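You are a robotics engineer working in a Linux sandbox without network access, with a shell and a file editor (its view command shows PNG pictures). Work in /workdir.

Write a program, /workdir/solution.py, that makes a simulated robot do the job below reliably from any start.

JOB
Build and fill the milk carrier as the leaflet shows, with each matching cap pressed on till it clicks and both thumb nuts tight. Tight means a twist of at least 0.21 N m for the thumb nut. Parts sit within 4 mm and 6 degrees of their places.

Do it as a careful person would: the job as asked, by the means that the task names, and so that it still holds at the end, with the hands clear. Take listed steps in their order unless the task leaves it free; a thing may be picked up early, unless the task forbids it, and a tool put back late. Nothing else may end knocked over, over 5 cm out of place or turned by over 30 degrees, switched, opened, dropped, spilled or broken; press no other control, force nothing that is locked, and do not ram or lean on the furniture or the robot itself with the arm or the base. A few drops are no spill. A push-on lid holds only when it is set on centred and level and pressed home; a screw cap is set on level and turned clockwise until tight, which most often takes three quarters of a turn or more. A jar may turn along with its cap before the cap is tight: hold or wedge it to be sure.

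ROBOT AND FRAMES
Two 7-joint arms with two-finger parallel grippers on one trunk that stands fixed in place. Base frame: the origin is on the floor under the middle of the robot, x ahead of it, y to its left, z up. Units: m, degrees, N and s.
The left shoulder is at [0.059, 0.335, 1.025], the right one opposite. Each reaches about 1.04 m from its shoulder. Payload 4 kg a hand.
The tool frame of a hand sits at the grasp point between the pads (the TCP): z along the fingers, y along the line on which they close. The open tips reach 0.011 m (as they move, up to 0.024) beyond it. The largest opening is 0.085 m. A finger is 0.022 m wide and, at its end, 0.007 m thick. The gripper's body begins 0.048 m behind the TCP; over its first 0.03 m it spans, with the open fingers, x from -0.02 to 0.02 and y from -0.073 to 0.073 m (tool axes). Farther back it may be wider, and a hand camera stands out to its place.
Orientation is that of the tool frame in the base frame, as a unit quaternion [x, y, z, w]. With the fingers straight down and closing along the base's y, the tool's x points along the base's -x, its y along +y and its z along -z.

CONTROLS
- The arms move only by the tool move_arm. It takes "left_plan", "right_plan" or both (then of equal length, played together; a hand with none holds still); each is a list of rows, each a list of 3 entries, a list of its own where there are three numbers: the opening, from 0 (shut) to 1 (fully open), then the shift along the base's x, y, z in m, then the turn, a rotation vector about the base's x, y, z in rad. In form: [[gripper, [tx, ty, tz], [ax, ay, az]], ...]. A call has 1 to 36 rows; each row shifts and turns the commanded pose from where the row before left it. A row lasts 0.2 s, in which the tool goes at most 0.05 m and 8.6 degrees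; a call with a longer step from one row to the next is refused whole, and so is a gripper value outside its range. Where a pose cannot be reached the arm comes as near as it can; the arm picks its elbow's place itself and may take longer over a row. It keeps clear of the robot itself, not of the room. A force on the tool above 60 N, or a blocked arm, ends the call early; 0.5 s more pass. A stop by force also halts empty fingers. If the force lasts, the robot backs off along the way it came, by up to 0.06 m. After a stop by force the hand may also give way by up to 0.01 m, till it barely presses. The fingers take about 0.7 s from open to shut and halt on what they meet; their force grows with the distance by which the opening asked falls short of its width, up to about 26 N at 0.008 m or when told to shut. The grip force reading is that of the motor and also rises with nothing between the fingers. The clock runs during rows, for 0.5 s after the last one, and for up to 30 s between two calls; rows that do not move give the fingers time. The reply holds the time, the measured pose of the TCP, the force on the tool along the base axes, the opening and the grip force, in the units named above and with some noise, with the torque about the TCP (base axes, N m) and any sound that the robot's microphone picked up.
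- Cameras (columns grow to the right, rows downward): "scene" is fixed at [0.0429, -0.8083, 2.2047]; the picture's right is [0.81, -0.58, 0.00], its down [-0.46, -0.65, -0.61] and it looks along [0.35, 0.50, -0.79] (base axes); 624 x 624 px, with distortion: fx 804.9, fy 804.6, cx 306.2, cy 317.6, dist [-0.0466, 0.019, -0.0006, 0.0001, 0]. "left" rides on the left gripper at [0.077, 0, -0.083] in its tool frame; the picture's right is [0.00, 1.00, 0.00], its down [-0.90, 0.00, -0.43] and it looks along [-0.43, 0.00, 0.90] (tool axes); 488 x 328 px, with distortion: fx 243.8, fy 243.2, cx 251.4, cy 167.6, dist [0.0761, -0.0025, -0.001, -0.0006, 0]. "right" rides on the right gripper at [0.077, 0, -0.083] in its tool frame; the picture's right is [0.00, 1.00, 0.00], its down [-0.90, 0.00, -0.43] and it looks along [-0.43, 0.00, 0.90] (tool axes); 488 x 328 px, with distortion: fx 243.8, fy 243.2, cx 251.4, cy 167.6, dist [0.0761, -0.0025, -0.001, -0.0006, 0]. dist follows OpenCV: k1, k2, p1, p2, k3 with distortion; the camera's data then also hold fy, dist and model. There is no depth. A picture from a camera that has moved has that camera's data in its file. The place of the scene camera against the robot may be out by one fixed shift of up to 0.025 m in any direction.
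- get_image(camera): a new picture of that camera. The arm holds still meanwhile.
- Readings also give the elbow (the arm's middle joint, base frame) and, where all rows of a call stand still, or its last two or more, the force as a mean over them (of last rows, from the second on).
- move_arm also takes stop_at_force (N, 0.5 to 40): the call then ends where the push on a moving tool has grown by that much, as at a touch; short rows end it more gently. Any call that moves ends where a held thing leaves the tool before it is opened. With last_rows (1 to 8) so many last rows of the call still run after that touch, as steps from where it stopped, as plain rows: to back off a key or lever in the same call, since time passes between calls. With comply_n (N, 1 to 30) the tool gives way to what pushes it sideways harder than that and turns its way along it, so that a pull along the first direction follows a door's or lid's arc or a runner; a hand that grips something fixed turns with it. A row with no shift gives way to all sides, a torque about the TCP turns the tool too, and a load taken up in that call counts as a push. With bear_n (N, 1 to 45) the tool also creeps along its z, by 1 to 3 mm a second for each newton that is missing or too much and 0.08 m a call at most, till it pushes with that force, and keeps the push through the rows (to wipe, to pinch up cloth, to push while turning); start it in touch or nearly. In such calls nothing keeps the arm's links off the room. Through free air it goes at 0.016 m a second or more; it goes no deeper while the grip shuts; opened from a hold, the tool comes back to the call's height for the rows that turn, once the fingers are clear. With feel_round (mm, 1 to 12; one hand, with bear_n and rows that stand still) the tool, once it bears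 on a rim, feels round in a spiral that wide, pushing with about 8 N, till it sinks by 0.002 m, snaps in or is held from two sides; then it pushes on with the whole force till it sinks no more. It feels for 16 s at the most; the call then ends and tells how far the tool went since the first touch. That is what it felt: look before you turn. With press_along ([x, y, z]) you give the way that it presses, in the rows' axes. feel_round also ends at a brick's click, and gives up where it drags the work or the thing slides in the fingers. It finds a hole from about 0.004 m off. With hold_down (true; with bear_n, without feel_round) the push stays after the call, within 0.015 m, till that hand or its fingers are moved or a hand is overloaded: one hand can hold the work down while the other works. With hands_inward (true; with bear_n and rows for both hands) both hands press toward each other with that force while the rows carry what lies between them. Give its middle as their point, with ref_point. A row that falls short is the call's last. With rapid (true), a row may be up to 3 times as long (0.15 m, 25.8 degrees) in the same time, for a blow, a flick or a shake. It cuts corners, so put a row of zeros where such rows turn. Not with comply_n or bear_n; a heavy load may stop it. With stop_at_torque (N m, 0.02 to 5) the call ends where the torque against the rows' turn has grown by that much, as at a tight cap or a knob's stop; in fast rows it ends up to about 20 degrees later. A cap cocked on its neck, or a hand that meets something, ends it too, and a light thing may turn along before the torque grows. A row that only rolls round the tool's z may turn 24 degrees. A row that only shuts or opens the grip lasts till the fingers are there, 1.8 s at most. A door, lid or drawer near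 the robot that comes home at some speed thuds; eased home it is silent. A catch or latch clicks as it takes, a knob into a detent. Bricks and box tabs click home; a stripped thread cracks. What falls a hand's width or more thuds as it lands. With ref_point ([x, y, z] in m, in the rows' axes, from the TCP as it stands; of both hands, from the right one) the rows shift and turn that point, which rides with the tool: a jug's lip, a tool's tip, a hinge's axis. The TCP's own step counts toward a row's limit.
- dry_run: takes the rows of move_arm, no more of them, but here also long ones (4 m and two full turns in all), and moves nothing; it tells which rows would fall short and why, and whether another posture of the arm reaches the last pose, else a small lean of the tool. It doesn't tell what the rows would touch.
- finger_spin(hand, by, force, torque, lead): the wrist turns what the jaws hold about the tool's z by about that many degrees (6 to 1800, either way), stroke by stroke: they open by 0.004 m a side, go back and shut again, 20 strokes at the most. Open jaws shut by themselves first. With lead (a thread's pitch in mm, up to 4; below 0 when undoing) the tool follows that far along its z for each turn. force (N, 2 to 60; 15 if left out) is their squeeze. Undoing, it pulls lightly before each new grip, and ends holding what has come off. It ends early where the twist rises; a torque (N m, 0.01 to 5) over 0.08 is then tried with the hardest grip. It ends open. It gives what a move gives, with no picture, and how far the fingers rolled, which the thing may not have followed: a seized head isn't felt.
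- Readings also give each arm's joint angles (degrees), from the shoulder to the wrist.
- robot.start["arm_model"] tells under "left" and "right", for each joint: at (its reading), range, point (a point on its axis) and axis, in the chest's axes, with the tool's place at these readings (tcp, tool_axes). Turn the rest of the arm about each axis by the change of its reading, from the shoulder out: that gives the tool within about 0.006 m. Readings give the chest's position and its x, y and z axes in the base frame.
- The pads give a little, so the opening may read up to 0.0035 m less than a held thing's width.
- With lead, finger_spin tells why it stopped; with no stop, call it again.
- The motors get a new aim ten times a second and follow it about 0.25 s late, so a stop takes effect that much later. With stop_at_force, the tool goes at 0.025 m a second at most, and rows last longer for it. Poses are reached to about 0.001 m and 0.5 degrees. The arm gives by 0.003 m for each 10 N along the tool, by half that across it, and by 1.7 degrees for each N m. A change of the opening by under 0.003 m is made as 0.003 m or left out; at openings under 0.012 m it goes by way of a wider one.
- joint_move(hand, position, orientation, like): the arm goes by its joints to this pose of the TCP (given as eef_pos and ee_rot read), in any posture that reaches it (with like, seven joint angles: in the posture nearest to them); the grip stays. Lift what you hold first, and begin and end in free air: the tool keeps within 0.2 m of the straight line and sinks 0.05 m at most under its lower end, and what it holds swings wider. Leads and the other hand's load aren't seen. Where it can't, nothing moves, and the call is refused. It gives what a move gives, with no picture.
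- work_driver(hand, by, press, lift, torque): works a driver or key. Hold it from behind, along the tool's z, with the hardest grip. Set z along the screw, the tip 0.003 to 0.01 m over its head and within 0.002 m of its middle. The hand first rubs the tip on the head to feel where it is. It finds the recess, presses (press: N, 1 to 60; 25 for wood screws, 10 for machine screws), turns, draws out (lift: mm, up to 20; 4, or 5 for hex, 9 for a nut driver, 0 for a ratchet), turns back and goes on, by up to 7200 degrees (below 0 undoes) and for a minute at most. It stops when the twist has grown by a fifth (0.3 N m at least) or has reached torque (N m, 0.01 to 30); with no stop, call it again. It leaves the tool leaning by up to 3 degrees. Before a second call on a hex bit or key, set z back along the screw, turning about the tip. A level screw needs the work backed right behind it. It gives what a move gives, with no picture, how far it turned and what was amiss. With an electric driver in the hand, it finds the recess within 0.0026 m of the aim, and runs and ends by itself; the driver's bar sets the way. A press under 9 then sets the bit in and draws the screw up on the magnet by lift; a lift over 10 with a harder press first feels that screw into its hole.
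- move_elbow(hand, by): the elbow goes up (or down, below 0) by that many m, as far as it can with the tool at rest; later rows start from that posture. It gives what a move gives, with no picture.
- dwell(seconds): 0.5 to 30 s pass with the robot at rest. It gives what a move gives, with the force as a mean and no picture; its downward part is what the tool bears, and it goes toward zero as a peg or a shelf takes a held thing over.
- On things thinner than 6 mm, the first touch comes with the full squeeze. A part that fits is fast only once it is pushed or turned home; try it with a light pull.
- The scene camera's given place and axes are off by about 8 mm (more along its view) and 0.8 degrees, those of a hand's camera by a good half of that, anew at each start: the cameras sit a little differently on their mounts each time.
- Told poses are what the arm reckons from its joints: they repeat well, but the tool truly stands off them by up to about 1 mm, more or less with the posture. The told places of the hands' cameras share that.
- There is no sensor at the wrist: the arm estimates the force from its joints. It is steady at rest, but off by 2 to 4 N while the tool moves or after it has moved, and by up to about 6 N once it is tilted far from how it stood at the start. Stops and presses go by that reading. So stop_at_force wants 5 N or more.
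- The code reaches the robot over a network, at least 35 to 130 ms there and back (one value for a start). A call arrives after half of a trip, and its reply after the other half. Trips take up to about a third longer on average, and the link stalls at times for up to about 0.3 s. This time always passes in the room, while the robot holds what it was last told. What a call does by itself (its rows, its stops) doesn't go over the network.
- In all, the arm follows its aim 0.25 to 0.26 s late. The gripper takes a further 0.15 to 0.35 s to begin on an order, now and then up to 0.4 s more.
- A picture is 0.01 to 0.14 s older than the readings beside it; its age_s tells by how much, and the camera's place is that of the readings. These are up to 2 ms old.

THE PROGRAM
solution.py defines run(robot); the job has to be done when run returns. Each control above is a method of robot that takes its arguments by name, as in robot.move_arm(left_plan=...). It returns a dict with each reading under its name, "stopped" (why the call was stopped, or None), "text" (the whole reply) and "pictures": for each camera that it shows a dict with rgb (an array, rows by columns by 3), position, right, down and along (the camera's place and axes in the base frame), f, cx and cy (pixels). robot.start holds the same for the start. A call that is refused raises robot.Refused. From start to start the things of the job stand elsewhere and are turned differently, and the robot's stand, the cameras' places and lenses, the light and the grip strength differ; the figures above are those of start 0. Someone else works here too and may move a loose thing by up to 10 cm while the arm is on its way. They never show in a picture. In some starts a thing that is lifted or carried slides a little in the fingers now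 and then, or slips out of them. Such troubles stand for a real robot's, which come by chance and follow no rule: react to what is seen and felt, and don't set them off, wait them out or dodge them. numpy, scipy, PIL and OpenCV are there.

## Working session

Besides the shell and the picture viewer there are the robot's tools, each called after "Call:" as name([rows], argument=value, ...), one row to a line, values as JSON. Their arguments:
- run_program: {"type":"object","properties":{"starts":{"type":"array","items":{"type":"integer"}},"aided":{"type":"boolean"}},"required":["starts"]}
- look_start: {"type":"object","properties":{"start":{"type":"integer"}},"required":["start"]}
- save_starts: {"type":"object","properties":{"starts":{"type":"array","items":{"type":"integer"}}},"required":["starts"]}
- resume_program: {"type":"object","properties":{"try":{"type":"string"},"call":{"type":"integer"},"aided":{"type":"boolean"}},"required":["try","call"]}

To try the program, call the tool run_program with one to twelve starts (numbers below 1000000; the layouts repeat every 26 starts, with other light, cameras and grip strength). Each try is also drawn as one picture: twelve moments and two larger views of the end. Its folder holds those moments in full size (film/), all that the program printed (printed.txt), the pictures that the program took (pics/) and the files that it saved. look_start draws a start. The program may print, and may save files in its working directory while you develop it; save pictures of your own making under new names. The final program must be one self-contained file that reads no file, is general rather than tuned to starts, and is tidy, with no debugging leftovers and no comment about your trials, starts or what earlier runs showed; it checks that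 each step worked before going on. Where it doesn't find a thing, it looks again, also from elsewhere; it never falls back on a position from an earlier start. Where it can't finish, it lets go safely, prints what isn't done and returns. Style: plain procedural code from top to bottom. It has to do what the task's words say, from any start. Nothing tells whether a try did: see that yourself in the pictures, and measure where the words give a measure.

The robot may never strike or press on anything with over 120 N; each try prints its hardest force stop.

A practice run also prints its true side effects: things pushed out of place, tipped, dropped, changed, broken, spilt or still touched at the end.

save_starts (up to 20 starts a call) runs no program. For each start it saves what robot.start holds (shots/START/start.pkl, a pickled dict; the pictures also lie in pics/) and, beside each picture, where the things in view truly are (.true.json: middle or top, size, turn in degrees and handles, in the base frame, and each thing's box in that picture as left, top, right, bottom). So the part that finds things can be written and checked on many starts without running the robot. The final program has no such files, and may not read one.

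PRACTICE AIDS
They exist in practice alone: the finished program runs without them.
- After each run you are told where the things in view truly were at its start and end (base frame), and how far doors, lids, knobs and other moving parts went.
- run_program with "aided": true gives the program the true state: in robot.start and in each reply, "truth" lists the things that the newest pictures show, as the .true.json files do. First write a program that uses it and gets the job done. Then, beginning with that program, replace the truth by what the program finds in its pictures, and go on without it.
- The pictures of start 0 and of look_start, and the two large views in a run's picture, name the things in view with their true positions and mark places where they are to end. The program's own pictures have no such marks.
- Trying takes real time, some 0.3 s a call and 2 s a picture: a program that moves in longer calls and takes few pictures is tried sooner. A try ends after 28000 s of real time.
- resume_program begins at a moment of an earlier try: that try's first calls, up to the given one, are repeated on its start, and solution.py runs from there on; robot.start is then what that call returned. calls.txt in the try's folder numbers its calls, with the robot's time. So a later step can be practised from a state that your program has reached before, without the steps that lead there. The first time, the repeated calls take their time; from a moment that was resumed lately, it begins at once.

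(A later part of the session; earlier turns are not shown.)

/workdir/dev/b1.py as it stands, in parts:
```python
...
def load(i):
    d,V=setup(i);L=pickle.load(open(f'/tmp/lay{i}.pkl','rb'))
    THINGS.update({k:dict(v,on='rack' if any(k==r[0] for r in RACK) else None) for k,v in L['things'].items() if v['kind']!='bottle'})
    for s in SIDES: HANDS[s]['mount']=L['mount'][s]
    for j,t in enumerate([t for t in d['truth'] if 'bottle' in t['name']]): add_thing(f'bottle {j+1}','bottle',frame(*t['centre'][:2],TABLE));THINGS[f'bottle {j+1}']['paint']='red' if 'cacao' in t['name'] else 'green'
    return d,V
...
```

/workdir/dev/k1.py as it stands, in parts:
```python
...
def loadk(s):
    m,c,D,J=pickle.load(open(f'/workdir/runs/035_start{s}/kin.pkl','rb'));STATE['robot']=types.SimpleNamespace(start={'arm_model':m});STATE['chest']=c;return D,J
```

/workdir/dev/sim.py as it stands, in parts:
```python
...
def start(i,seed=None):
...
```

```bash
cd /workdir; cat src/g_build.py; cat dev/hooks.py; cat dev/wrapper.py; cat dev/make.py
```

```text
# ---------------------------------------------------------------- building

TAPS = [(0, 0), (0, 0.8), (0, -0.8), (1.3, 0), (-1.3, 0), (0, 1.6), (0, -1.6), (1.3, 0.8), (-1.3, -0.8), (1.3, -0.8), (-1.3, 0.8),
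        (2.6, 0), (-2.6, 0), (0, 2.4), (0, -2.4)]
TIGHT = 0.3


def held_at(side):
    return THINGS[HANDS[side]["holds"]]["at"]


def steer(side, where):
    """Bring the held part to this frame, going by the arm's readings."""
    for _ in range(4):
        now = held_at(side)
        shift, turn = where[:3, 3] - now[:3, 3], apart(now, where)[1]
        if np.linalg.norm(shift * [1, 1, 0.3]) < 0.00045 and turn < 0.45 * DEG:
            return
        aim, step = HANDS[side]["aim"], where @ np.linalg.inv(now) if turn > 0.3 * DEG else frame(*shift)
        share = 1.0 if np.linalg.norm(shift) > 0.002 else 0.6
        if move(side, aim + share * (aim_at(side, step @ frame_of(aim)) - aim), step=0.004, turn=3 * DEG, stop_at_force=8):
            return


def line_up(side, base, where):
    """Hold the part at this frame on the base, going by what the camera sees of both. Returns whether the carrier is where it was."""
    views = [snap(side)]
    look_at_load(side, views[0])
    if not locate("floor", views):
        search_edges("floor", views, 0.12, 35 * DEG)
        return False
    if base != "floor":
        locate(base, views, (0.002,))
    steer(side, THINGS[base]["at"] @ where)
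    return True


def height_over(side, seat):
    return held_at(side)[2, 3] - seat[2, 3]


def lower(side, seat, height, force=8):
    """Lower the held part to this height over its seat. Returns the height that it came to."""
    move(side, HANDS[side]["aim"] - UP * (height_over(side, seat) - height), step=0.004, rest=1, stop_at_force=force)
    check_held(side)
    return height_over(side, seat)


def tap_in(side, seat, goal, slack):
    """Lower the held part to a height over its seat, and feel for the way by light taps where it catches."""
    caught, tap = lower(side, seat, goal - 0.001), 0
    while caught > goal + slack:
        if tap == len(TAPS):
            return False
        move(side, HANDS[side]["aim"] + 0.003 * UP, step=0.003)
        steer(side, seat @ frame(*np.array(TAPS[tap]) / 1000, caught + 0.002))
        height = lower(side, seat, goal - 0.001, 8 if tap else 14)
        caught, tap = (height, 0) if height < caught - 0.0025 else (caught, tap + 1)
    return True


def push_home(side, seat):
    """Push the held part down into its seat. It may have slid down in the fingers, so it is in once it has passed the last place where it can catch."""
    if not tap_in(side, seat, 0.0, {"end board": 0.006, "nut": 0.008, "bar": 0.012}.get(THINGS[HANDS[side]["holds"]]["kind"], 0.024)):
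        return False
    lower(side, seat, -0.012, 10)
    return True


def press_on(side, seat):
    """Set the held cap on its bottle and press it. Returns whether it clicked."""
    clicks = STATE["clicks"]
    lower(side, seat, -0.004)
    if STATE["clicks"] == clicks:
        lower(side, seat, -0.02, 35)
    return STATE["clicks"] > clicks


def spin(side, name, degrees, torque):
    """Turn the nut between the fingers. Returns whether the twist rose to the torque."""
    HANDS[side].update(holds=None, opening=0.042)
    reply = take_reply(STATE["robot"].finger_spin(hand=side, by=degrees, force=15, torque=torque, lead=1.0))
    HANDS[side]["aim"] = read_pose(side)
    height = (np.linalg.inv(THINGS["floor"]["at"]) @ THINGS[name]["at"])[2, 3]
    THINGS[name]["at"] = frame(z=-min(reply["fingers rolled"] / 360000, height - 0.176)) @ THINGS[name]["at"]
    return "torque asked" in str(reply["stopped"])


def tighten(name):
    """Run a started nut down and make it tight."""
    where = THINGS[name]["at"]
    chosen = plan("nut", where, [[where]], boxes_but(name, "floor"), (0,))
    if not chosen:
        raise Trouble("a thumb nut is out of reach")
    side = chosen["side"]
    HANDS[side]["hold"] = chosen["hold"]
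    travel(side, pose_of(side, backed(where @ chosen["grip"], HOVER)), 0.042)
    if not locate("floor", [snap(side)]):
        raise Trouble("the carrier is not where it was")
    move(side, aim_at(side, THINGS[name]["at"] @ chosen["grip"] @ frame(z=-0.002)), step=0.005, rest=1, stop_at_force=8)
    tight = any(spin(side, name, 1080, TIGHT) for _ in range(3))
    let_go(side)
    if not tight:
        raise Trouble("a thumb nut did not come tight")


def sound(side):
    """Touch the carrier's floor with the held end board, to learn how it hangs in the fingers."""
    floor = THINGS["floor"]["at"]
    lower(side, floor, 0.0)
    look_at_load(side, snap(side), floor[2, 3])
    move(side, HANDS[side]["aim"] + 0.014 * UP, step=0.005)


def insert(side, base, way):
    """Lead the held part along its way on the base and make it fast. Returns whether it got there."""
    of_kind = THINGS[HANDS[side]["holds"]]["kind"]
    travel(side, holding_at(side, THINGS[base]["at"] @ way[0]))
    if not line_up(side, base, way[0]):
        return False
    if of_kind == "end board":
        sound(side)
    for where in way[1:-1]:
        move(side, holding_at(side, THINGS[base]["at"] @ where), step=0.004, turn=4 * DEG, stop_at_force=8)
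        check_held(side)
        if not line_up(side, base, where):
            return False
    if of_kind == "short divider":
        if not (tap_in(side, THINGS[base]["at"] @ way[-1], 0.046, 0.008) and line_up(side, base, way[-1] @ frame(z=0.045))):
            return False
    return (press_on if of_kind == "cap" else push_home)(side, THINGS[base]["at"] @ way[-1])


def withdraw(side, base, way):
    """Lift the held part back along its way."""
    for where in THINGS[base]["at"] @ way[-2::-1]:
        if where[2, 3] > held_at(side)[2, 3]:
            move(side, HANDS[side]["aim"] + UP * (where - held_at(side))[2, 3], step=0.004, stop_at_force=25)
            move(side, holding_at(side, where), step=0.004, turn=4 * DEG, stop_at_force=8)
    check_held(side)


def is_at(name, where):
    """Whether a thing is at this frame, as nearly as the leaflet asks."""
    step = np.linalg.inv(where) @ THINGS[name]["at"]
    symmetry = model_of(name)["symmetry"]
    turn = max(np.arccos(min(step[2, 2], 1)), abs(wrapped(yaw_of(step), symmetry)) if symmetry else 0)
    return max(np.linalg.norm(step[:2, 3]), abs(step[2, 3])) < 0.004 and turn < 5.5 * DEG


def bring(name, side, base, way):
    """Put the held part in its place, let it go and look at it. Returns whether it went in; if not, it is put back."""
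    of_kind = THINGS[name]["kind"]
    for _ in range(2):
        if insert(side, base, way):
            THINGS[name].update(on="floor", at=THINGS[base]["at"] @ way[-1])
            if of_kind == "nut":
                spin(side, name, 900, 0.08)
            let_go(side)
            views = [snap(side)]
            locate("floor", views)
            if not (locate(name, views, (0.003,)) and is_at(name, THINGS[base]["at"] @ way[-1])):
                look_for(name, middle_of(name), 0.12)
            return True
        withdraw(side, base, way)
    STATE["misses"] += 1
    put_back(side)
    if not locate("floor", watch(THINGS["floor"]["at"][:3, 3], 0.36)):
        find_again("floor")
    return False


def seat_part(of_kind, seat, paint=None, base="floor"):
    """Bring a part of this kind, and of this colour, to its seat on the base."""
    for _ in range(12):
        names = [name for name, thing in THINGS.items() if thing["kind"] == of_kind and thing["on"] != "floor" and thing.get("paint") == paint]
        where, went_in = THINGS[base]["at"], False
        options = [(plan_seating(of_kind, THINGS[name]["at"], [seat], where, boxes_but(name)), name) for name in list(filter(is_astray, names)) or names]
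        chosen, name = max(options, key=lambda option: option[0]["merit"] if option[0] else -np.inf)
        try:
            if chosen and not would_swing(name):
                went_in = take(name, chosen) and bring(name, chosen["side"], base, np.linalg.inv(where) @ chosen["way"])
            elif of_kind != "bar" or is_astray(name) or ways_to_take(name, boxes_but(name)) or not draw_in(name, boxes_but(name)):
                set_aside(name, THINGS["floor"]["at"], seats=[np.linalg.inv(THINGS["floor"]["at"]) @ where @ seat])
        except Dropped as dropped:
            recover(*dropped.args)
            went_in = of_kind not in ("cap", "nut")
        if went_in:
            THINGS[name]["on"] = "floor" if is_at(name, THINGS[base]["at"] @ seat) else None
        if THINGS[name]["on"] == "floor":
            return
    raise Trouble(f"the {of_kind} could not be seated")


def steps():
    """The leaflet's steps after the floor, in their order."""
    for of_kind in ("end board", "long divider", "side board", "short divider", "block"):
        for seat in SEATS[of_kind]:
            yield of_kind, seat
    for x, y, paint in BOTTLE_SEATS:
        yield "bottle", frame(x, y), paint
    for name in named("bottle"):
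        yield "cap", frame(z=0.128), THINGS[name]["paint"], name
    for of_kind in ("bar", "nut"):
        for seat in SEATS[of_kind]:
            yield of_kind, seat


def build():
    """Do the steps that are left. Both nuts are started before either is tightened, so that the bar stays level."""
    for step in itertools.islice(steps(), len(members("floor")) - 1, None):
        seat_part(*step)
    first, second = sorted(named("nut"), key=lambda name: apart(tool("left"), THINGS[name]["at"])[0])
    for name in (first, second, first):
        tighten(name)


def clear_hands():
    """Put back what a hand still holds, and draw both hands back."""
    for side in sorted(SIDES, key=lambda side: not HANDS[side]["holds"]):
        try:
            if HANDS[side]["holds"]:
                put_back(side)
            park(side)
        except Dropped as dropped:
            recover(*dropped.args)
            park(side)


def give_up(reason):
    """Lower what is still held until it rests, let it go and tell what is left to do."""
    for side, hand in HANDS.items():
        if hand["holds"]:
            ease_off(side)
        if hand["aim"][2] < 1.05:
            move(side, within_reach(side, hand["aim"] + UP * (1.05 - hand["aim"][2])), step=0.005, stop_at_force=8)
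    seated = [THINGS[name]["kind"] for name in members("floor")[1:]]
    left = [f"{len(seats) - seated.count(of_kind)} x {of_kind}" for of_kind, seats in SEATS.items() if seated.count(of_kind) < len(seats)]
    print(f"Not finished: {reason}. Not in place: {', '.join(left) or 'nothing'}. The thumb nuts are not known to be tight.")


def run(robot):
    begin(robot)
    reason, done = None, False
    for _ in range(4):
        try:
            if "survey" in STATE:
                clear_hands()
                complete(STATE["survey"])
            else:
                survey()
            if not done:
                make_room()
                build()
                done = True
            return clear_hands()
        except Exception as trouble:
            reason = trouble
    if not done:
        give_up(reason)
# development hooks, exec'd after src in the same namespace
import time,pickle,os,sys,traceback
np.set_printoptions(precision=4,suppress=True,linewidth=200)
LOG=open('log.txt','w',buffering=1)
MINWALL=[9];CALLS=[0];PICS=[0];VIEWS=[]
def log(*a): print(f"[{CALLS[0]} t{STATE['reply'].get('clock',0):.0f} p{PICS[0]}]",*a,file=LOG)
def r3(x,n=1): return np.round(np.asarray(x,float),n).tolist()
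def fr(f): return f"{r3(f[:3,3]*1000)} rot{r3(Rotation.from_matrix(f[:3,:3]).as_rotvec()/DEG)}"
class Spy:
    def __init__(s,r): s._r=r;s.start=r.start;s.Refused=r.Refused
    def __getattr__(s,n):
        f=getattr(s._r,n)
        def g(**k):
            t=time.time();rep=f(**k);CALLS[0]+=1
            if n=='get_image': PICS[0]+=1
            elif n=='dry_run': pass
            else:
                opts={a:b for a,b in k.items() if 'plan' not in a};sides=[h for h in SIDES if h+'_plan' in k or k.get('hand')==h]
                extra={a:b for a,b in rep.items() if not a.startswith(('left','right','chest')) and a not in('text','pictures','truth','clock','stopped')}
                for h in sides:
                    w=''
                    if 'table' in THINGS: w=-placed(np.linalg.inv(THINGS['table']['at']),rep[h+'_elbow'])[1];MINWALL[0]=min(MINWALL[0],w);w=f"wall {w:.2f}"
                    print(f"   [{CALLS[0]} t{rep['clock']:.0f}] {n} {h} {len(k.get(h+'_plan',[]))} {opts} pos{r3(np.array(rep[h+'_eef_pos'])*1000)} F{r3(rep[h+'_ft_force'])} op{rep[h+'_opening']*1000:.1f} j{[round(a) for a in rep[h+'_joint angles']]} ez{rep[h+'_elbow'][2]:.2f} {w} {(rep['stopped'] or '')[:75]} {({a:b for a,b in extra.items() if not a.startswith('stopped')}) or ''}",file=LOG)
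            if 'truth' in rep: STATE['truth']=rep['truth']
            return rep
        return g
def overlay(v,names=None,z=2):
    im=cv2.resize(np.clip(v['image'][:,:,::-1]*1.2,0,255).astype(np.uint8),None,fx=z,fy=z,interpolation=cv2.INTER_CUBIC)
    for n in names or THINGS:
        s=trace(v,n,0.001)
        if not s: continue
        pl,w=peaks(s,np.zeros(len(s['pixels'])),1.5)
        for p,a,b in zip(s['pixels'],pl,w):
            cv2.circle(im,tuple((((p+.5)*z-.5)*16).astype(int).tolist()),14,(0,255,0) if b>.3 and abs(a)<.8 else (255,0,255),-1,cv2.LINE_AA,4)
    return im
def state(full=False):
    import copy
    return copy.deepcopy({'things':THINGS,'hands':{s:dict(h,hold=h['hold'] and tuple(h['hold'])) for s,h in HANDS.items()},'state':{k:v for k,v in STATE.items() if k not in('robot','reply') and (full or k!='survey')},'calls':CALLS[0],'pics':PICS[0]})
def checkpoint(tag=''):
    os.makedirs('ck',exist_ok=True);pickle.dump(state(True),open(f'ck/{CALLS[0]}.pkl','wb'));log('CHECKPOINT',CALLS[0],tag)
def restore(robot,path):
    c=pickle.load(open(path,'rb'));STATE.clear();STATE.update(c['state'],robot=robot,reply=robot.start);THINGS.clear();THINGS.update(c['things']);HANDS.update({s:dict(h,hold=h.get('hold') and Hold(*h['hold'])) for s,h in c['hands'].items()});CALLS[0]=c['calls'];PICS[0]=c['pics'];STATE.setdefault('misses',0);[t.setdefault('doubts',0) for t in THINGS.values()]
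_snap=snap
def snap(camera):
    v=_snap(camera);v['n']=PICS[0];os.makedirs('v',exist_ok=True)
    pickle.dump((dict(v,image=v['image'].astype(np.uint8)),state()),open(f"v/{PICS[0]}.pkl",'wb'));return v
def wrap(name,before=None,after=None):
    if name not in globals(): return
    f=globals()[name]
    def g(*a,**k):
        c=before(*a,**k) if before else None;t=time.process_time()
        r=f(*a,**k)
        if after: after(r,c,time.process_time()-t,*a,**k)
        return r
    globals()[name]=g
def _al(r,c,t,name,views,span,*a,**k):
    if a and len(a[0])==1: return
    if name!='trial' and len(views)<4 and STATE.get('ceiling')==CRUISE: log('align',name,[v.get('n') for v in views],span,'share %.2f'%r[0],'sig',r3(r[1]*1000,2),'d',fr(np.linalg.inv(c)@THINGS[name]['at']))
wrap('align',lambda name,*a,**k:THINGS[name]['at'].copy(),_al)
wrap('search',None,lambda r,c,t,k,n,*a,**kw:log('search',k,n,[r3(w[:2,3]*1000,0) for w in r],'%.1fs'%t))
wrap('plan',None,lambda r,c,t,n,*a,**kw:CPU.update(plan=CPU.get('plan',0)+t))
STATE.setdefault('misses',0)
CPU={}
wrap('take',lambda n,r:log('TAKE',n,r['side'],round(r['merit']*1000,1),'grip',fr(r['grip']),'to',fr(r['way'][-1]) if 'way' in r else 'pass'),lambda r,*a:log('took',r))
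wrap('set_aside',lambda n,*a,**k:log('SET ASIDE',n),lambda *a,**k:checkpoint_here('aside'))
wrap('find_again',lambda n,*a:log('FIND AGAIN',n))
wrap('shift_floor',lambda g:log('SLIDE',fr(g)))
wrap('route',None,lambda r,c,t,*a:log('route %.1fs'%t) if t>1.5 else 0)
wrap('calibrate',None,lambda r,c,t,*a:log('mounts',[r3(HANDS[s]['mount']*1000) for s in SIDES]))
def truth_errors():
    out=[]
    for t in STATE.get('truth',STATE['robot'].start.get('truth',[])):
        for key,k in (('floor','floor'),('end b','end board'),('side b','side board'),('long','long divider'),('short','short divider'),('block','block'),('bottle','bottle'),('bar','bar'),('nut','nut')):
            if key in t['name']:
                c=[(placed(T['at'],[0,0.003 if k=='end board' else 0,0])[:2]-t['centre'][:2])*1000 for T in THINGS.values() if T['kind']==k]
                out.append(round(float(min(np.linalg.norm(c,axis=1))),1) if c else None)
    return out

def checkpoint_here(tag=''):
    take_reply(STATE['robot'].dwell(seconds=0.5));checkpoint(tag)
def guarded(f,*a):
    try: f(*a);return True
    except Exception:
        print('CRASH',traceback.format_exc()[-80:]);open("trace.txt","a").write(traceback.format_exc())
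        try: checkpoint_here('failed');snap('scene')
        except Exception: pass
wrap('seat_part',lambda k,s,*a:log('SEAT',k,fr(s)),lambda r,c,t,k,*a:checkpoint_here('seated '+k))
wrap('lower',None,lambda r,c,t,side,seat,*a:log('part',fr(np.linalg.inv(seat)@held_at(side))))
wrap('steer',None,lambda r,c,t,side,w:log('steered',fr(np.linalg.inv(w)@held_at(side))))

def _ll(r,c,t,side,view,ground=None):
    d=np.linalg.inv(c)@HANDS[side]['grip']
    if np.abs(d-np.eye(4)).max()>1e-6: log('SLID',HANDS[side]['holds'],fr(d),'grounded' if ground else '')
wrap('look_at_load',lambda side,*a:HANDS[side]['grip'].copy(),_ll)

def _rec(name,side):
    log('DROPPED',name,fr(THINGS[name]['at']),'floor',fr(THINGS['floor']['at']),STATE['reply'].get('heard'));print('DROP',name,CALLS[0],'z',round((THINGS[name]['at'][2,3]-TABLE)*1000));checkpoint_here('dropped');snap('scene')
wrap('recover',_rec)
wrap('withdraw',lambda *a:(log('WITHDRAW'),print('WD',CALLS[0])))
wrap('find_again',lambda n,*a:print('FA',n,CALLS[0]))
MERIT=[0]
wrap('likeliest',None,lambda r,*a:MERIT.__setitem__(0,r[1]))
def _lf(r,c,t,n,m,rad):
    log('LOOKED',n,r,'merit %.2f'%MERIT[0],fr(THINGS[n]['at']),'views',c+1,PICS[0],'%.0fs'%t);pickle.dump((n,c+1,PICS[0],m,None),open(f'set{c+1}.pkl','wb'))
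    at=THINGS[n]['at'];print('LF',n,CALLS[0],'%.2f'%MERIT[0],f"tilt{np.degrees(np.arccos(np.clip(at[2,2],-1,1))):.0f} z{(lowest_of(boxes_of([n]))-TABLE)*1000:.0f}" if r else 'none')
wrap('look_for',lambda *a:PICS[0],_lf)
wrap('hand_over',lambda n,t:log('HAND OVER',n,t['side'],'at',fr(t['meeting']),'grip',fr(t['grip'])),lambda r,c,t,n,*a:(log('handed',r),print('HO',r,CALLS[0])))
wrap('plan_aside',None,lambda r,c,t,n,*a:log('plan aside',n,[g['side'] for g in r[0]],'%.0fs'%t))
wrap('close_on',None,lambda r,*a:r or print('MISS',CALLS[0]))
def crashlog(name):
    f=globals()[name]
    def g(*a):
        try: return f(*a)
        except Trouble: raise
        except Exception as e:
            if type(e).__name__!='Enough': print('CRASH',CALLS[0],repr(e)[:90]);open('trace.txt','a').write(traceback.format_exc());checkpoint('crash')
            raise
    globals()[name]=g
for _n in ('survey','make_room','build','clear_hands','complete'): crashlog(_n)
wrap('put_down',lambda s,w:log('PUT DOWN',fr(w)))
wrap('survey',None,lambda *a:checkpoint_here('survey'))
wrap('make_room',None,lambda *a:checkpoint_here('room'))
wrap('tighten',None,lambda r,c,t,n:log('TIGHT',n))
def _tr(s,*a):
    Exception.__init__(s,*a)
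    if type(s) in (Trouble,Blocked):
        print('TROUBLE',CALLS[0],str(a[0])[:70]);log('TROUBLE',a[0]);open('trace.txt','a').write(''.join(traceback.format_stack()[-14:]));checkpoint('trouble')
Trouble.__init__=_tr
_run=run
def run(robot):
    robot=Spy(robot)
    if robot.start.get('clock',0)>1:
        begin(robot);restore(robot,open('/workdir/dev/resume.txt').read().strip());globals()['begin']=lambda r:None
        STATE.setdefault('clicks',0);STATE.setdefault('wall',THINGS['table']['at'])
        _ch=clear_hands
        def first(): globals()['clear_hands']=_ch
        globals()['clear_hands']=first
        if len(members('floor'))>1: globals()['make_room']=lambda:None
    guarded(_run,robot)
    print(CALLS,PICS,round(time.process_time()),'wall',round(MINWALL[0],2))
import sys,glob,re
parts=[open(f).read().strip('\n') for f in sorted(glob.glob('/workdir/src/*.py'))]
text='\n\n\n'.join(parts)+'\n'
if len(sys.argv)>1:
    text+='\n\n'+open('/workdir/dev/hooks.py').read()+'\n'+open('/workdir/dev/wrapper.py').read()
    for extra in sys.argv[2:]: text+='\n'+open(extra).read()
open('/workdir/solution.py','w').write(text)
print(len(text.splitlines()),'lines')
```

```bash
cd /workdir; cat dev/k1.py; echo ------; cat dev/x5.py; echo -----; cat dev/sim.py; echo ----; cat dev/sim2.sh; echo; cat dev/off.py; python3 - <<'E'
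import pickle,glob
p=sorted(glob.glob('/workdir/shots/*/start.pkl'))[0]
s=pickle.load(open(p,'rb'))
print(p); print(s['arm_model']['left'])
E
```

```text
import glob,pickle,types
for f in sorted(glob.glob('/workdir/src/*.py')): exec(open(f).read())
exec(open('/workdir/dev/kin.py').read())
np.set_printoptions(precision=2,suppress=True,linewidth=200)
def loadk(s):
    m,c,D,J=pickle.load(open(f'/workdir/runs/035_start{s}/kin.pkl','rb'));STATE['robot']=types.SimpleNamespace(start={'arm_model':m});STATE['chest']=c;return D,J
------
import pickle,time
exec(open('/workdir/dev/kin.py').read())
def run(robot):
    begin(robot);set_chest(robot.start);rng=np.random.default_rng(int(abs(robot.start['pictures']['scene']['position'][0])*1e6));D=[];J=[]
    heading=yaw_of(scene_middle());side='left' if heading>0.3 else 'right'
    for s in SIDES: move(s, np.array([*HANDS[s]["aim"][:2], 1.1, *HANDS[s]["aim"][3:]]), parking(s)+0.06*UP, opening=0.0)
    def q(): return reading(side,'joint angles')
    sg=1 if side=='left' else -1
    for n in range(26):
        for _ in range(999):
            g=np.array([rng.uniform(.4,.8),sg*rng.uniform(0.05,.45),rng.uniform(1.12,1.3),0,*(rng.normal(size=2)*rng.choice([.2,.6]))]);g[3]=azimuth(side,g)+rng.uniform(-2,2)
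            path=between([HANDS[side]['aim'],g],*((0.045,8*DEG) if n%2 else (0.016,5*DEG)))
            if reach(side,path[1:]).min()>-0.0 and lowest(path,hand_boxes(0)).min()>1.04: break
        else: continue
        while len(path):
            c=rng.integers(1,9);q0=q();full=np.vstack([HANDS[side]['aim'],path[:c]]);st=play({side:full});path=path[c:]
            D.append((side,q0,frames_of(full),q(),reading(side,'elbow'),tool(side),st))
            if st: break
        s0=swivel(side,q());T0=tool(side);q0=q();t0=STATE['reply']['clock']
        if n%3==0:
            take_reply(robot.move_elbow(hand=side,by=0.1));J.append(('elbow',s0,0,swivel(side,q()),STATE['reply']['clock']-t0,err6(T0,tool(side)),q0,q(),None))
        elif n%3==1:
            want=rng.uniform(-15,15);like=with_swivel(side,q0,want);t0=robot.dwell(seconds=.5)['clock']
            try:
                r=take_reply(robot.joint_move(hand=side,position=STATE['reply'][side+'_eef_pos'],orientation=STATE['reply'][side+'_ee_rot'],like=like.tolist()))
                J.append(('joint',s0,want,swivel(side,q()),r['clock']-t0,err6(T0,tool(side)),q0,q(),like,r['text'][-300:]))
            except robot.Refused as e: J.append(('refused',s0,want,str(e)))
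        pickle.dump((robot.start['arm_model'],STATE['chest'],D,J),open('kin.pkl','wb'))
    move(side,parking(side)+0.1*UP)
    for k in range(2):
        q0=q();like=q0.copy();like[5]*=-1;like[[4,6]]=(like[[4,6]]+360)%360-180;t0=STATE['reply']['clock']
        try:
            r=take_reply(robot.joint_move(hand=side,position=STATE['reply'][side+'_eef_pos'],orientation=STATE['reply'][side+'_ee_rot'],like=like.tolist()))
            print('flip',q0.round().tolist(),q().round().tolist(),round(r['clock']-t0,1))
        except robot.Refused as e: print('flip refused',q0.round().tolist(),str(e)[:200])
-----
# kinematic simulator: python3 dev/sim.py first last [seed]
import sys
ARGS=sys.argv[1:];__name__='sim'
exec(open('/workdir/dev/b1.py').read())
import traceback,os
NOTES=[];COUNT={};REAL={k:globals()[k] for k in ('tool','reading','read_pose')}
def tool(side): return frame_of(HANDS[side]['aim'])
def reading(side,name): return np.array(HANDS[side]['opening']) if name=='opening' else np.zeros(7)
def read_pose(side): return HANDS[side]['aim'].copy()
def play(paths,**o):
    for side,path in paths.items():
        hand=HANDS[side];n0=len(NOTES);fine=np.vstack([path[0],between(path,0.01,4*DEG)])
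        r=reach(side,fine).min()
        if r<-0.008 and len(paths)==1 and COUNT.get('live'): NOTES.append(f"reach{r*1000:.0f}:{COUNT.get('now')}")
        if len(paths)==1 and COUNT.get('live'):
            o=HANDS[other(side)];g=room(fine,hand_boxes(hand['hold'].width if hand['holds'] else hand['opening']),frame_of(o['aim'])@hand_boxes(o['hold'].width if o['holds'] else o['opening'])).min()
            if g<0.001 and hand['opening']>0: NOTES.append(f'hands{g*1000:.0f}')
        if COUNT.get('live') and hand['opening']>0 or hand['holds']:
            g=room(fine,hand_boxes(hand['hold'].width if hand['holds'] else hand['opening']),boxes_but(hand['holds'],COUNT.get('now'),'floor')).min()
            if g<-0.0015: NOTES.append(f"hit{g*1000:.0f}:{COUNT.get('now')}")
        if os.environ.get('V') and len(NOTES)>n0: print(NOTES[-1],side,[f.name for f in traceback.extract_stack()][-7:-1],path[0].round(2),path[-1].round(2),limits(side,fine).min(1).round(2),[n for n in THINGS if n!=hand['holds'] and room(fine,outline_of(side),boxes_of([n])).min()<0])
        hand['aim']=path[-1]
        if hand['holds']: THINGS[hand['holds']]['at']=tool(side)@hand['grip']
    COUNT['rows']=COUNT.get('rows',0)+max(map(len,paths.values()))
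def snap(c): return {}
def locate(*a): return True
def refresh(v): return False
def look_at_load(*a): pass
def find_fallen(n): NOTES.append('FF')
def is_held(s): return True
def elbow_room(s): return 1
def mind_elbow(s): pass
def press_on(side,seat): lower(side,seat,0);return True
def push_home(side,seat): lower(side,seat,0);return True
def spin(side,name,*a): HANDS[side].update(holds=None,opening=0.042);THINGS[name]['at']=frame(z=-0.002)@THINGS[name]['at'];return True
def wrap(name,before):
    f=globals()[name]
    def g(*a,**k): before(*a,**k);return f(*a,**k)
    globals()[name]=g
def _take(n,c):
    COUNT['now']=n
    if c['merit']<0.004: NOTES.append(f"low{c['merit']*1000:.0f}:{n}")
    if c['hold'].turns==(90,): NOTES.append('across')
wrap('take',_take)
wrap('set_aside',lambda n,*a,**k:NOTES.append('A'+str(k.get('depth',''))+':'+n.replace(' ','')))
wrap('shift_floor',lambda *a:NOTES.append('F'))
wrap('tighten',lambda n:COUNT.update(now=n))
_cs=choose_slide
def choose_slide(*a):
    COUNT['now']='bar 1';r=_cs(*a)
    if r: NOTES.append('rake' if r[-1] else 'PUSH')
    return r
_lr=low_route;ROUTES=[]
def low_route(side,goal):
    t=time.process_time();r=_lr(side,goal);COUNT['lrt']=max(COUNT.get('lrt',0),time.process_time()-t)
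    if r is None: NOTES.append('HIGH:'+HANDS[side]['holds'].replace(' ',''))
    else:
        g=HANDS[side]['grip'];p=evenly(r,0.016);ROUTES.append((HANDS[side]['holds'],frames_of(p)@g,lowest(p,g@model_of(HANDS[side]['holds'])['boxes'])-TABLE,{n:dict(t) for n,t in THINGS.items()}))
    return r
def scatter(seed):
    rng=np.random.default_rng(seed);T=THINGS['table']['at']
    for n in rng.permutation(loose_things())[:int(ARGS[3]) if len(ARGS)>3 else 2]:
        old=THINGS[n]['at']
        for _ in range(100):
            d=rng.uniform(0.04,0.1)*np.exp(2j*np.pi*rng.random())
            THINGS[n]['at']=frame(d.real,d.imag)@old@frame(yaw=rng.uniform(-.4,.4))
            b=np.linalg.inv(T)@boxes_of([n])[0]
            if gaps(boxes_of([n])[None],np.concatenate([boxes_but(n,'table'),boxes_of(['table'])[:1]]))[0]>0.015 and b[0,3]-abs(b[0,:3]).sum()>0.02 and b[0,3]<0.42 and min(np.linalg.norm((THINGS[n]['at'][:3,3]-HANDS[s]['shoulder'])[:2]) for s in SIDES)<max(0.8,min(np.linalg.norm((old[:3,3]-HANDS[s]['shoulder'])[:2]) for s in SIDES)): break
        else: THINGS[n]['at']=old
def start(i,seed=None):
    fake={k:globals()[k] for k in REAL};globals().update(REAL);d,V=load(i);globals().update(fake);NOTES.clear();COUNT.clear()
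    m=THINGS['floor']['at'][:3,3];T=THINGS['table']['at']
    STATE.update(ceiling=CRUISE,survey=[v for v in V if v['tag']=='survey'],wall=T,sides=[s for s in SIDES if np.linalg.norm(m-HANDS[s]['shoulder'])<0.92] or by_distance(m)[:1])
    choose_parking(T)
    for s in SIDES: HANDS[s].update(aim=parking(s),opening=0.0)
    for t in THINGS.values(): t.setdefault('on',None);t.setdefault('doubts',0)
    STATE['misses']=0
    for n in named('cap'):
        if not THINGS[n].get('paint'): THINGS[n]['paint']='red' if [THINGS[m].get('paint') for m in named('cap')].count('red')<2 else 'green'
    if seed is not None: scatter(seed*100+i)
    COUNT['live']=True
if ARGS and ARGS[0]!='-':
  for i in ([int(a) for a in ARGS[0].split(',')] if ',' in ARGS[0] else range(int(ARGS[0]),26,int(ARGS[1]))):
    t=time.process_time();start(i,int(ARGS[2]) if len(ARGS)>2 else None);res='ok'
    for attempt in range(2):
        try:
            if attempt: clear_hands()
            make_room();NOTES.append('|');build();clear_hands();break
        except Trouble as e:
            res='TROUBLE';NOTES.append(f'<{e} @{COUNT.get("now")} {[f.name for f in traceback.extract_tb(sys.exc_info()[2])][-4:]}>')
            pickle.dump((THINGS,{s:dict(h,hold=None) for s,h in HANDS.items()}),open(f'/tmp/simfail{i}.pkl','wb'))
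    print(i,res,f"{time.process_time()-t:.0f}s lr{COUNT.get('lrt',0):.1f}",' '.join(dict.fromkeys(NOTES)),flush=True)
----
#!/bin/bash
cd /workdir; export OMP_NUM_THREADS=1
python3 dev/sim.py 0 2 $@ > /tmp/s0.txt 2>&1 &
python3 dev/sim.py 1 2 $@ > /tmp/s1.txt 2>&1
wait
cat /tmp/s0.txt /tmp/s1.txt | sort -n | cut -c1-420 | tail -40

import sys,os;sys.path.insert(0,'/workdir/dev');os.chdir('/tmp')
exec(open('/workdir/dev/head.py').read())
from mont import mont
class R0: start={}
def ck(run,n): restore(R0,f'/workdir/runs/{run}/ck/{n}.pkl')
def loadv(run,n):
    v,c=pickle.load(open(f'/workdir/runs/{run}/v/{n}.pkl','rb'));v['image']=v['image'].astype(np.float32);THINGS.clear();THINGS.update(c['things']);HANDS.update({s:dict(h,hold=h.get('hold') and Hold(*h['hold'])) for s,h in c['hands'].items()});STATE.update(c['state']);STATE['reply']={};return v
def top(extra=(),s=900):
    T=np.linalg.inv(THINGS['table']['at']);im=np.full((int(.62*s),int(1.2*s),3),60,np.uint8)
    def draw(B,col):
        for b in B:
            c=(T@b@np.array(list(itertools.product((-1,1),(-1,1),(-1,1),(1,)))).T).T
            cv2.polylines(im,[cv2.convexHull(np.c_[-c[:,1]*s+20,(.6-c[:,0])*s].astype(np.int32))],True,col,1)
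    for n,t in THINGS.items(): draw(boxes_of([n])[:4] if t['kind'] in LOOSE else boxes_of([n]),{'red':(0,0,255),'green':(0,255,0)}.get(t.get('paint'),(255,255,255)))
    for B,col in extra: draw(B,col)
    return im
def fix_old():
    for t in THINGS.values(): t.setdefault('on','floor' if t.get('seated') else None);t.setdefault('doubts',0)
_lv=loadv
def loadv(run,n): v=_lv(run,n);fix_old();return v
_ck=ck
def ck(run,n): _ck(run,n);fix_old()
/workdir/shots/0/start.pkl
{'at': [-11.99, 29.83, -47.21, 80.54, 21.78, 78.92, 144.51], 'range': [[-175.0, 175.0], [-126.0, 126.0], [-175.0, 175.0], [2.0, 145.0], [-175.0, 175.0], [-117.0, 117.0], [-175.0, 175.0]], 'point': [[0.06, 0.33, -0.1284], [0.0589, 0.3353, 0.0], [0.1599, 0.3632, 0.1825], [0.2593, 0.3799, 0.3673], [0.4227, 0.2559, 0.3299], [0.5072, 0.1954, 0.3097], [0.5072, 0.195, 0.1422]], 'axis': [[0.0, 0.0, -1.0], [-0.2077, 0.9782, 0.0], [0.4867, 0.1033, 0.8675], [0.4816, 0.7967, -0.3651], [0.7989, -0.5704, -0.1908], [0.5809, 0.814, -0.0009], [0.0006, -0.0015, -1.0]], 'slides': [False, False, False, False, False, False, False], 'tcp': [0.5073, 0.1948, 0.0002], 'tool_axes': [[-1.0, 0.0005, -0.0006], [0.0005, 1.0, -0.0015], [0.0006, -0.0015, -1.0]]}
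```

```bash
cd /workdir; for r in runs/034_*; do echo $r $(grep -o "wall [0-9.]*" $r/log.txt | sort | head -1) $(grep -c move_elbow $r/log.txt) $(grep -c "move_arm" $r/log.txt) $(tail -1 $r/log.txt | cut -c1-20); done; ls runs/034_start133; cat dev/lg.sh
```

```text
runs/034_start107 wall 0.08 11 477 [638 t1501] move_
runs/034_start111 wall 0.07 18 504 [689 t1543] move_
runs/034_start119 wall 0.14 0 388 [519 t1278] move_
runs/034_start130 wall 0.14 0 404 [549 t1375] move_
runs/034_start131 wall 0.11 0 445 [604 t1471] move_
runs/034_start132 wall 0.14 0 502 [653 t1537] move_
runs/034_start133 wall 0.04 43 531 [722 t1340] move_
runs/034_start134 wall 0.13 0 455 [605 t1423] move_
runs/034_start135 wall 0.11 0 413 [564 t1425] move_
runs/034_start136 wall 0.15 0 511 [694 t1704] move_
runs/034_start137 wall 0.08 3 502 [664 t1486] move_
runs/034_start82 wall 0.11 4 685 [856 t1801] move_
calls.txt
ck
film
film.png
log.txt
pics
printed.txt
set50.pkl
set91.pkl
set96.pkl
solution.py
trace.txt
v
#!/bin/bash
# lg.sh RUN FROM TO [all]: compact log between calls
f=/workdir/runs/$1/log.txt
awk -v a=$2 -v b=$3 '{n=$1; gsub(/[^0-9]/,"",n); if ($0 ~ /^ *\[[0-9]+ t/) cur=n+0} cur>=a && cur<=b' $f | { if [ -z "$4" ]; then grep -v "^   \[" ; else cat; fi; } | sed 's/move_arm //; s/stop_at_force/saf/; s/hardest press of base, trunk or arm so far/HP/; s/ez1.*wall ...../ /; s/(.* hand): the force.*//; s/sig \[[^]]*\] //; s/, /,/g; s/-0\.0\b/0/g; s/\.0\b//g' | cut -c1-170
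```

```bash
cd /workdir; cat dev/b1.py; cat dev/sim3.py; cat dev/ed.py; grep -n "np.tile(np.eye(4)" src/*.py; python3 - <<'E'
exec(open('/workdir/dev/k1.py').read())
import glob
for r in sorted(glob.glob('/workdir/runs/035_start*')):
    D,J=loadk(r.split('start')[1])
    for j in J:
        if j[0]=='joint': print(r[-4:],'%.1f %.1f %.1f t%.1f'%j[1:5],(j[5]*1000).round(1),(j[8]-j[6]).round(0),(j[7]-j[8]).round(1))
        if j[0]=='refused': print(j)
E
```

```text
exec(open('/workdir/dev/vis.py').read())
def load(i):
    d,V=setup(i);L=pickle.load(open(f'/tmp/lay{i}.pkl','rb'))
    THINGS.update({k:dict(v,on='rack' if any(k==r[0] for r in RACK) else None) for k,v in L['things'].items() if v['kind']!='bottle'})
    for s in SIDES: HANDS[s]['mount']=L['mount'][s]
    for j,t in enumerate([t for t in d['truth'] if 'bottle' in t['name']]): add_thing(f'bottle {j+1}','bottle',frame(*t['centre'][:2],TABLE));THINGS[f'bottle {j+1}']['paint']='red' if 'cacao' in t['name'] else 'green'
    return d,V
if __name__=='__main__':
    d,V=load(int(sys.argv[1]));S=[v for v in V if v['tag']=='survey']
    v=S[-1]
    mont([overlay(v,z=3),cv2.resize(cmap(v),None,fx=1.5,fy=1.5,interpolation=cv2.INTER_NEAREST)],1,'/tmp/m.png',1)
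# odd poses in the kinematic sim: python3 dev/sim3.py first step count [kinds]
import sys;A3=sys.argv[1:];sys.argv=['x','-'];exec(open('/workdir/dev/sim.py').read())
import copy
ORDER=['end board','long divider','side board','short divider','block','bottle','cap','bar','nut']
def fast_forward(kind,rng):
    g=working_place();set_frame('floor',g)
    for n in loose_things():
        if gaps(boxes_of([n])[None],finished(g))[0]<0.005: THINGS[n]['at']=free_spots(n,finished(g))[0]
    for step in steps():
        k,seat=step[:2];paint=step[2] if len(step)>2 else None;base=step[3] if len(step)>3 else 'floor'
        names=[n for n in named(k) if THINGS[n]['on']!='floor' and THINGS[n].get('paint')==paint]
        if k==kind and (rng.random()<0.5 or sum(THINGS[n]['on']!='floor' for n in named(k))==1): return names[0],step
        THINGS[names[0]].update(at=THINGS[base]['at']@seat,on='floor')
def drop(name,rng):
    k=THINGS[name]['kind'];a=THINGS[name]['at'][:2,3];b=THINGS['floor']['at'][:2,3];T=np.linalg.inv(THINGS['table']['at'])
    tilts={'cap':[(180,0)],'nut':[(180,0),(180,0),(38,0)],'block':[(90,0),(90,0),(0,90)],'bottle':[(90,0)],'bar':[(90,0)]}.get(k,[(90,0),(-90,0)])
    tilt=np.array(tilts[rng.integers(len(tilts))])*DEG;yaw0=yaw_of(THINGS[name]['at'])
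    for j in range(3000):
        p=a+(b-a)*rng.random()+rng.normal(size=2)*(0.03+j*0.00003);yaw=yaw0+rng.normal()*0.5 if k not in LOOSE or k=='bar' else rng.uniform(0,6.28)
        F=frame(*p,0,yaw,tilt)@np.linalg.inv(heart_of(name))
        for h,sup in ((TABLE,None),(TABLE+0.016,'floor'),(TABLE+0.018,'rack')):
            F[2,3]+=h-lowest_of(F@model_of(name)['boxes'])
            if sup and clear_of(np.array([[*p,h-0.005]]),boxes_of([sup])[:1])[0]>-0.004: continue
            if gaps((frame(z=0.001)@F@model_of(name)['boxes'])[None],boxes_but(name))[0]>0.0005 and placed(T,[*p,0])[0]>0.04:
                THINGS[name].update(at=F,on=None,doubts=1);return f"{r3(tilt/DEG,0)} {sup}"
r3=lambda x,n=1:np.round(np.asarray(x,float),n).tolist()
wrap('hand_over',lambda n,t:NOTES.append(f"HO{t['side'][0]}z{(t['meeting'][2,3]-TABLE)*100:.0f}"))
for j in ([int(a) for a in A3[0].split(',') if a] if ',' in A3[0] else range(int(A3[0]),int(A3[2]),int(A3[1]))):
    rng=np.random.default_rng(j);kind=ORDER[j%9];i=(j*7+j//9)%26;start(i);name,step=fast_forward(kind,rng);how=drop(name,rng);NOTES.clear();t=time.process_time();res='ok'
    try: seat_part(*step)
    except Trouble as e:
        res=f'TROUBLE {e} {[f.name for f in traceback.extract_tb(sys.exc_info()[2])][-3:]}';pickle.dump((THINGS,name),open(f'/tmp/simfail{j}.pkl','wb'))
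    print(j,'L',i,name,how,res,f"{time.process_time()-t:.0f}s",' '.join(dict.fromkeys(NOTES)),flush=True)
def sub(path, old, new):
    s=open(path).read()
    assert s.count(old)==1, (s.count(old), path, old[:70])
    open(path,'w').write(s.replace(old,new))
def between(path, first, last, new):
    """replace from the start of `first` up to (not including) `last`; last None = end of file"""
    s=open(path).read()
    assert s.count(first)==1, (s.count(first), first)
    i=s.index(first); j=len(s) if last is None else s.index(last,i)
    open(path,'w').write(s[:i]+new+s[j:])
A,B,C,D,E,F,G=['/workdir/src/'+n+'.py' for n in 'a_base b_models c_vision d_plan e_look f_handle g_build'.split()]
src/a_base.py:58:    result = np.tile(np.eye(4), (len(places), 1, 1))
src/a_base.py:164:    result = np.tile(np.eye(4), (len(poses), 1, 1))
src/c_wvision2.py:94:    own = np.tile(np.eye(4), (4, len(rows), 1, 1))
src/c_wvision2.py:155:    turn = np.tile(np.eye(4), (len(frames), 1, 1))
src/c_wvision2.py:225:        stirs = np.tile(np.eye(4), (len(frames), 24, 1, 1))
src/e_look.py:83:    frames = np.tile(np.eye(4), (len(options), 1, 1))
src/f_handle.py:125:    steps = np.tile(np.eye(4), (len(slips), 1, 1))
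art0 -15.9 -0.2 -1.3 t2.0 [ 0.4  0.9 -0.4  2.6 -1.   0.4] [ 15.  -2.  29.   1. -13.  -0.   7.] [-1.2  0.  -2.1 -0.1  0.7 -0.1 -0.5]
art0 17.9 10.8 10.9 t1.3 [-0.2 -0.3  0.1  0.5  2.2 -1.5] [ -8.  -2. -13.  -0.   5.   5.  -2.] [-0.  -0.   0.1  0.  -0.1 -0.1  0. ]
art0 0.6 -1.4 -1.2 t1.0 [-0.3 -0.1  0.1  0.   0.   0. ] [-3.  0. -5. -0.  2. -0. -1.] [ 0.4 -0.   0.4  0.  -0.1  0.1  0.1]
art0 -7.1 -6.3 -7.0 t1.0 [ 0.2 -0.4  0.  -0.4  0.3  1.6] [ 2. -0.  3.  0. -1. -0.  0.] [-2.2  0.1 -2.6 -0.1  0.5  0.1 -0.4]
art0 -13.1 -10.7 -13.1 t0.9 [-0.1 -0.1  0.1  1.  -1.6 -2.1] [ 1. -0.  3.  0. -2.  0.  1.] [-0.7  0.1 -2.9  0.1  2.1 -0.2 -0.7]
art0 -14.2 14.3 15.0 t2.3 [-0.8 -0.1  0.   1.5  1.5 -1.1] [  8.  -1.  34.   1. -25.   1.   7.] [ 0.2  0.   0.9  0.1 -0.6  0.   0.1]
art0 2.3 -14.8 -14.2 t1.8 [ 0.3 -0.3  0.3  1.5  1.6 -1.3] [ -9.   1. -24.  -1.  16.   1.  -7.] [ 0.3  0.   0.8 -0.1 -0.6 -0.   0.2]
art0 13.8 11.6 11.8 t0.9 [-0.3  0.2  0.3 -1.6 -1.2 -0. ] [-1. -0. -3. -0.  2. -0. -1.] [ 0.2 -0.   0.4  0.1 -0.1  0.   0.1]
art0 6.0 -10.7 -10.2 t3.3 [ 0.4  0.3 -0.2 -1.4  2.4  4.5] [-42.   2. -56.  -2.  13.  -1.  -9.] [ 1.3 -0.1  1.6 -0.1 -0.3  0.1  0.4]
rt15 -6.6 -2.9 -3.1 t1.1 [ 0.1  0.2  0.1  0.   0.1 -2.8] [-5. -0. -8. -0.  2.  0. -2.] [ 0.1 -0.   0.3  0.  -0.1  0.   0.2]
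rt15 -1.8 10.2 8.8 t1.9 [ 0.2 -0.4  0.   1.5  1.2 -2.9] [-18.   2. -28.  -1.   8.  -0.  -7.] [ 2.2 -0.2  3.3 -0.1 -0.9  0.1  0.8]
rt15 5.5 -0.7 -0.4 t1.6 [ 0.2 -0.1 -0.2 -1.9  0.7 -0.1] [15. -1. 20.  1. -4.  0.  4.] [-0.7 -0.  -0.9  0.1  0.  -0.1 -0. ]
rt15 -2.8 2.3 1.9 t1.6 [ 0.2  0.2 -0.4  1.4  3.4  1.1] [-15.   0. -18.  -1.   4.  -3.  -3.] [ 1.1 -0.   1.3  0.  -0.3  0.3  0.3]
rt15 21.9 -11.6 -9.3 t2.5 [ 0.1 -0.6 -0.2 -2.6  2.4 -2.4] [ 11.  -2.  41.   1. -31.   4.  10.] [-0.9  0.2 -2.8 -0.7  2.   0.  -0.7]
rt15 -8.9 10.9 10.5 t2.6 [ 0.  -0.5 -0.2 -0.5  3.   0.6] [-26.   1. -41.  -1.  15.  -4. -12.] [ 0.5  0.   0.8 -0.1 -0.4  0.2  0.1]
rt15 0.9 11.9 10.8 t2.1 [ 0.   0.   0.  -0.4  4.2  3.8] [ -6.   1. -16.  -0.   9.  -0.  -4.] [ 0.7  0.2  1.6 -0.6 -0.8  0.5  0.2]
rt15 8.1 5.7 6.2 t1.0 [ 0.2 -0.4  0.6 -0.  -0.   1.7] [ 3. -0.  5.  0. -2. -0.  1.] [-0.6  0.2 -1.  -0.2  0.4  0.3 -0.3]
rt15 29.3 -14.0 -13.0 t4.0 [ 0.3 -1.   0.9  2.5 -2.3  0.3] [ 47.  -7.  76.   2. -28.  33.  -1.] [-1.1 -0.3 -1.9 -0.1  0.6 -0.9  0.4]
rt41 3.5 -12.3 -12.4 t3.0 [ 0.   0.1 -0.4  3.4  2.6  3. ] [ 37.   1.  50.   1. -13.   1.  12.] [-0.1  0.2 -0.2 -0.1  0.2  0.1 -0.3]
rt41 -28.3 10.5 10.5 t4.4 [-0.1  0.4  0.2 -0.4  5.   3.9] [-52.  -4. -83.  -2.  33.  -8. -24.] [ 0.1  0.2  0.2 -0.3 -0.   0.4 -0.3]
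rt41 10.3 -5.7 -4.6 t1.8 [-0.3  0.2  0.   0.2  3.6 -2.4] [ 14.  -1.  25.   1. -15.  10.   5.] [-1.  -0.  -1.7 -0.2  1.  -0.4 -0.3]
rt41 -0.3 7.0 6.0 t1.2 [ 0.1  0.7  0.6 -0.6 -2.9  1.7] [-3.  0. -9. -0.  7. -1. -3.] [ 0.4 -0.2  1.2  0.2 -0.9 -0.1  0.3]
rt41 -4.0 -6.0 -4.0 t0.7 [ 0.   0.4  0.1 -2.3 -2.4  0.9] [ 2.  0.  3.  0. -2.  1.  1.] [-1.6 -0.1 -3.2  0.   1.7 -0.9 -0.5]
rt41 -4.3 10.0 9.2 t2.3 [ 0.4 -0.3  0.3  2.4  1.5  0.3] [-22.   1. -34.  -1.  12.  -1.  -7.] [ 1.1 -0.1  1.8 -0.3 -0.5  0.1  0.3]
rt41 8.7 -10.0 -8.8 t2.2 [-0.4 -0.4  0.9 -1.6  2.4 -1.1] [ 18.  -1.  34.   1. -13.   3.  10.] [-1.3  0.1 -2.3 -0.4  0.7  0.1 -0.7]
rt41 -20.4 8.1 8.5 t3.3 [-0.2 -0.3  0.5  2.6  3.  -0.2] [-30.  -1. -55.  -1.  20.  -4. -15.] [-0.   0.2 -0.5 -0.5  0.4  0.5 -0.3]
rt41 23.7 7.6 7.8 t2.5 [-0.1  0.5 -0.4  5.6 -0.1  2.7] [  6.  -2.  21.   1. -14.   1.   6.] [ 0.1  0.1 -0.2 -0.1  0.4  0.2 -0.1]
art8 0.4 11.4 10.6 t2.4 [ 0.4  0.3 -0.3  0.9 -1.2 -2.4] [31.  1. 40.  1. -7.  6.  5.] [-1.8 -0.2 -2.5  0.2  0.4 -0.6 -0.2]
art8 14.9 3.4 3.8 t1.6 [0.1 0.2 0.3 0.  0.  0. ] [-11.  -1. -20.  -1.   9.  -6.  -4.] [ 0.3  0.   0.6 -0.1 -0.2  0.1  0.1]
art8 0.8 9.4 6.5 t1.2 [ 0.1  0.2  0.2  1.5  0.3 -0.8] [ 4.  0. 10.  0. -8.  4. -1.] [-1.3 -0.1 -3.5 -0.1  2.6 -1.4  0.3]
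art8 10.2 -6.9 -6.2 t2.4 [ 0.1 -0.3 -0.3 -4.1 -3.3  1.6] [-21.   0. -34.  -1.  12.  -8.  -8.] [ 0.8 -0.1  1.4  0.1 -0.5  0.1  0.5]
art8 22.9 8.8 9.7 t1.5 [ 0.3 -0.5 -0.1  0.2 -0.1 -1.4] [ -5.  -1. -17.  -0.  12.  -0.  -4.] [ 0.2  0.   1.1  0.1 -0.7 -0.1  0.3]
art8 3.8 3.9 3.8 t0.9 [-0.1  0.   0.4  0.   0.   0. ] [0. 0. 0. 0. 0. 0. 0.] [ 0.  -0.1  0.   0.1  0.   0.   0. ]
art8 -12.0 -13.5 -11.9 t0.9 [ 0.   0.1 -0.3 -3.   0.2  0.6] [-0.  0. -2. -0.  1.  0. -0.] [ 0.4 -0.2  1.8  0.3 -1.4 -0.3  0.2]
art8 -1.4 10.1 9.6 t1.9 [ 0.   0.2  0.3  1.2 -2.3  2.4] [ 16.   0.  25.   1. -11.  -1.   7.] [-0.6 -0.2 -1.   0.1  0.5 -0.1 -0.2]
art8 7.2 8.5 7.2 t0.8 [ 0.1 -0.6  0.7 -3.   3.5 -0.2] [ 1.  0.  2.  0. -1.  0.  1.] [-0.8  0.1 -2.  -0.4  1.1  0.1 -0.7]
```

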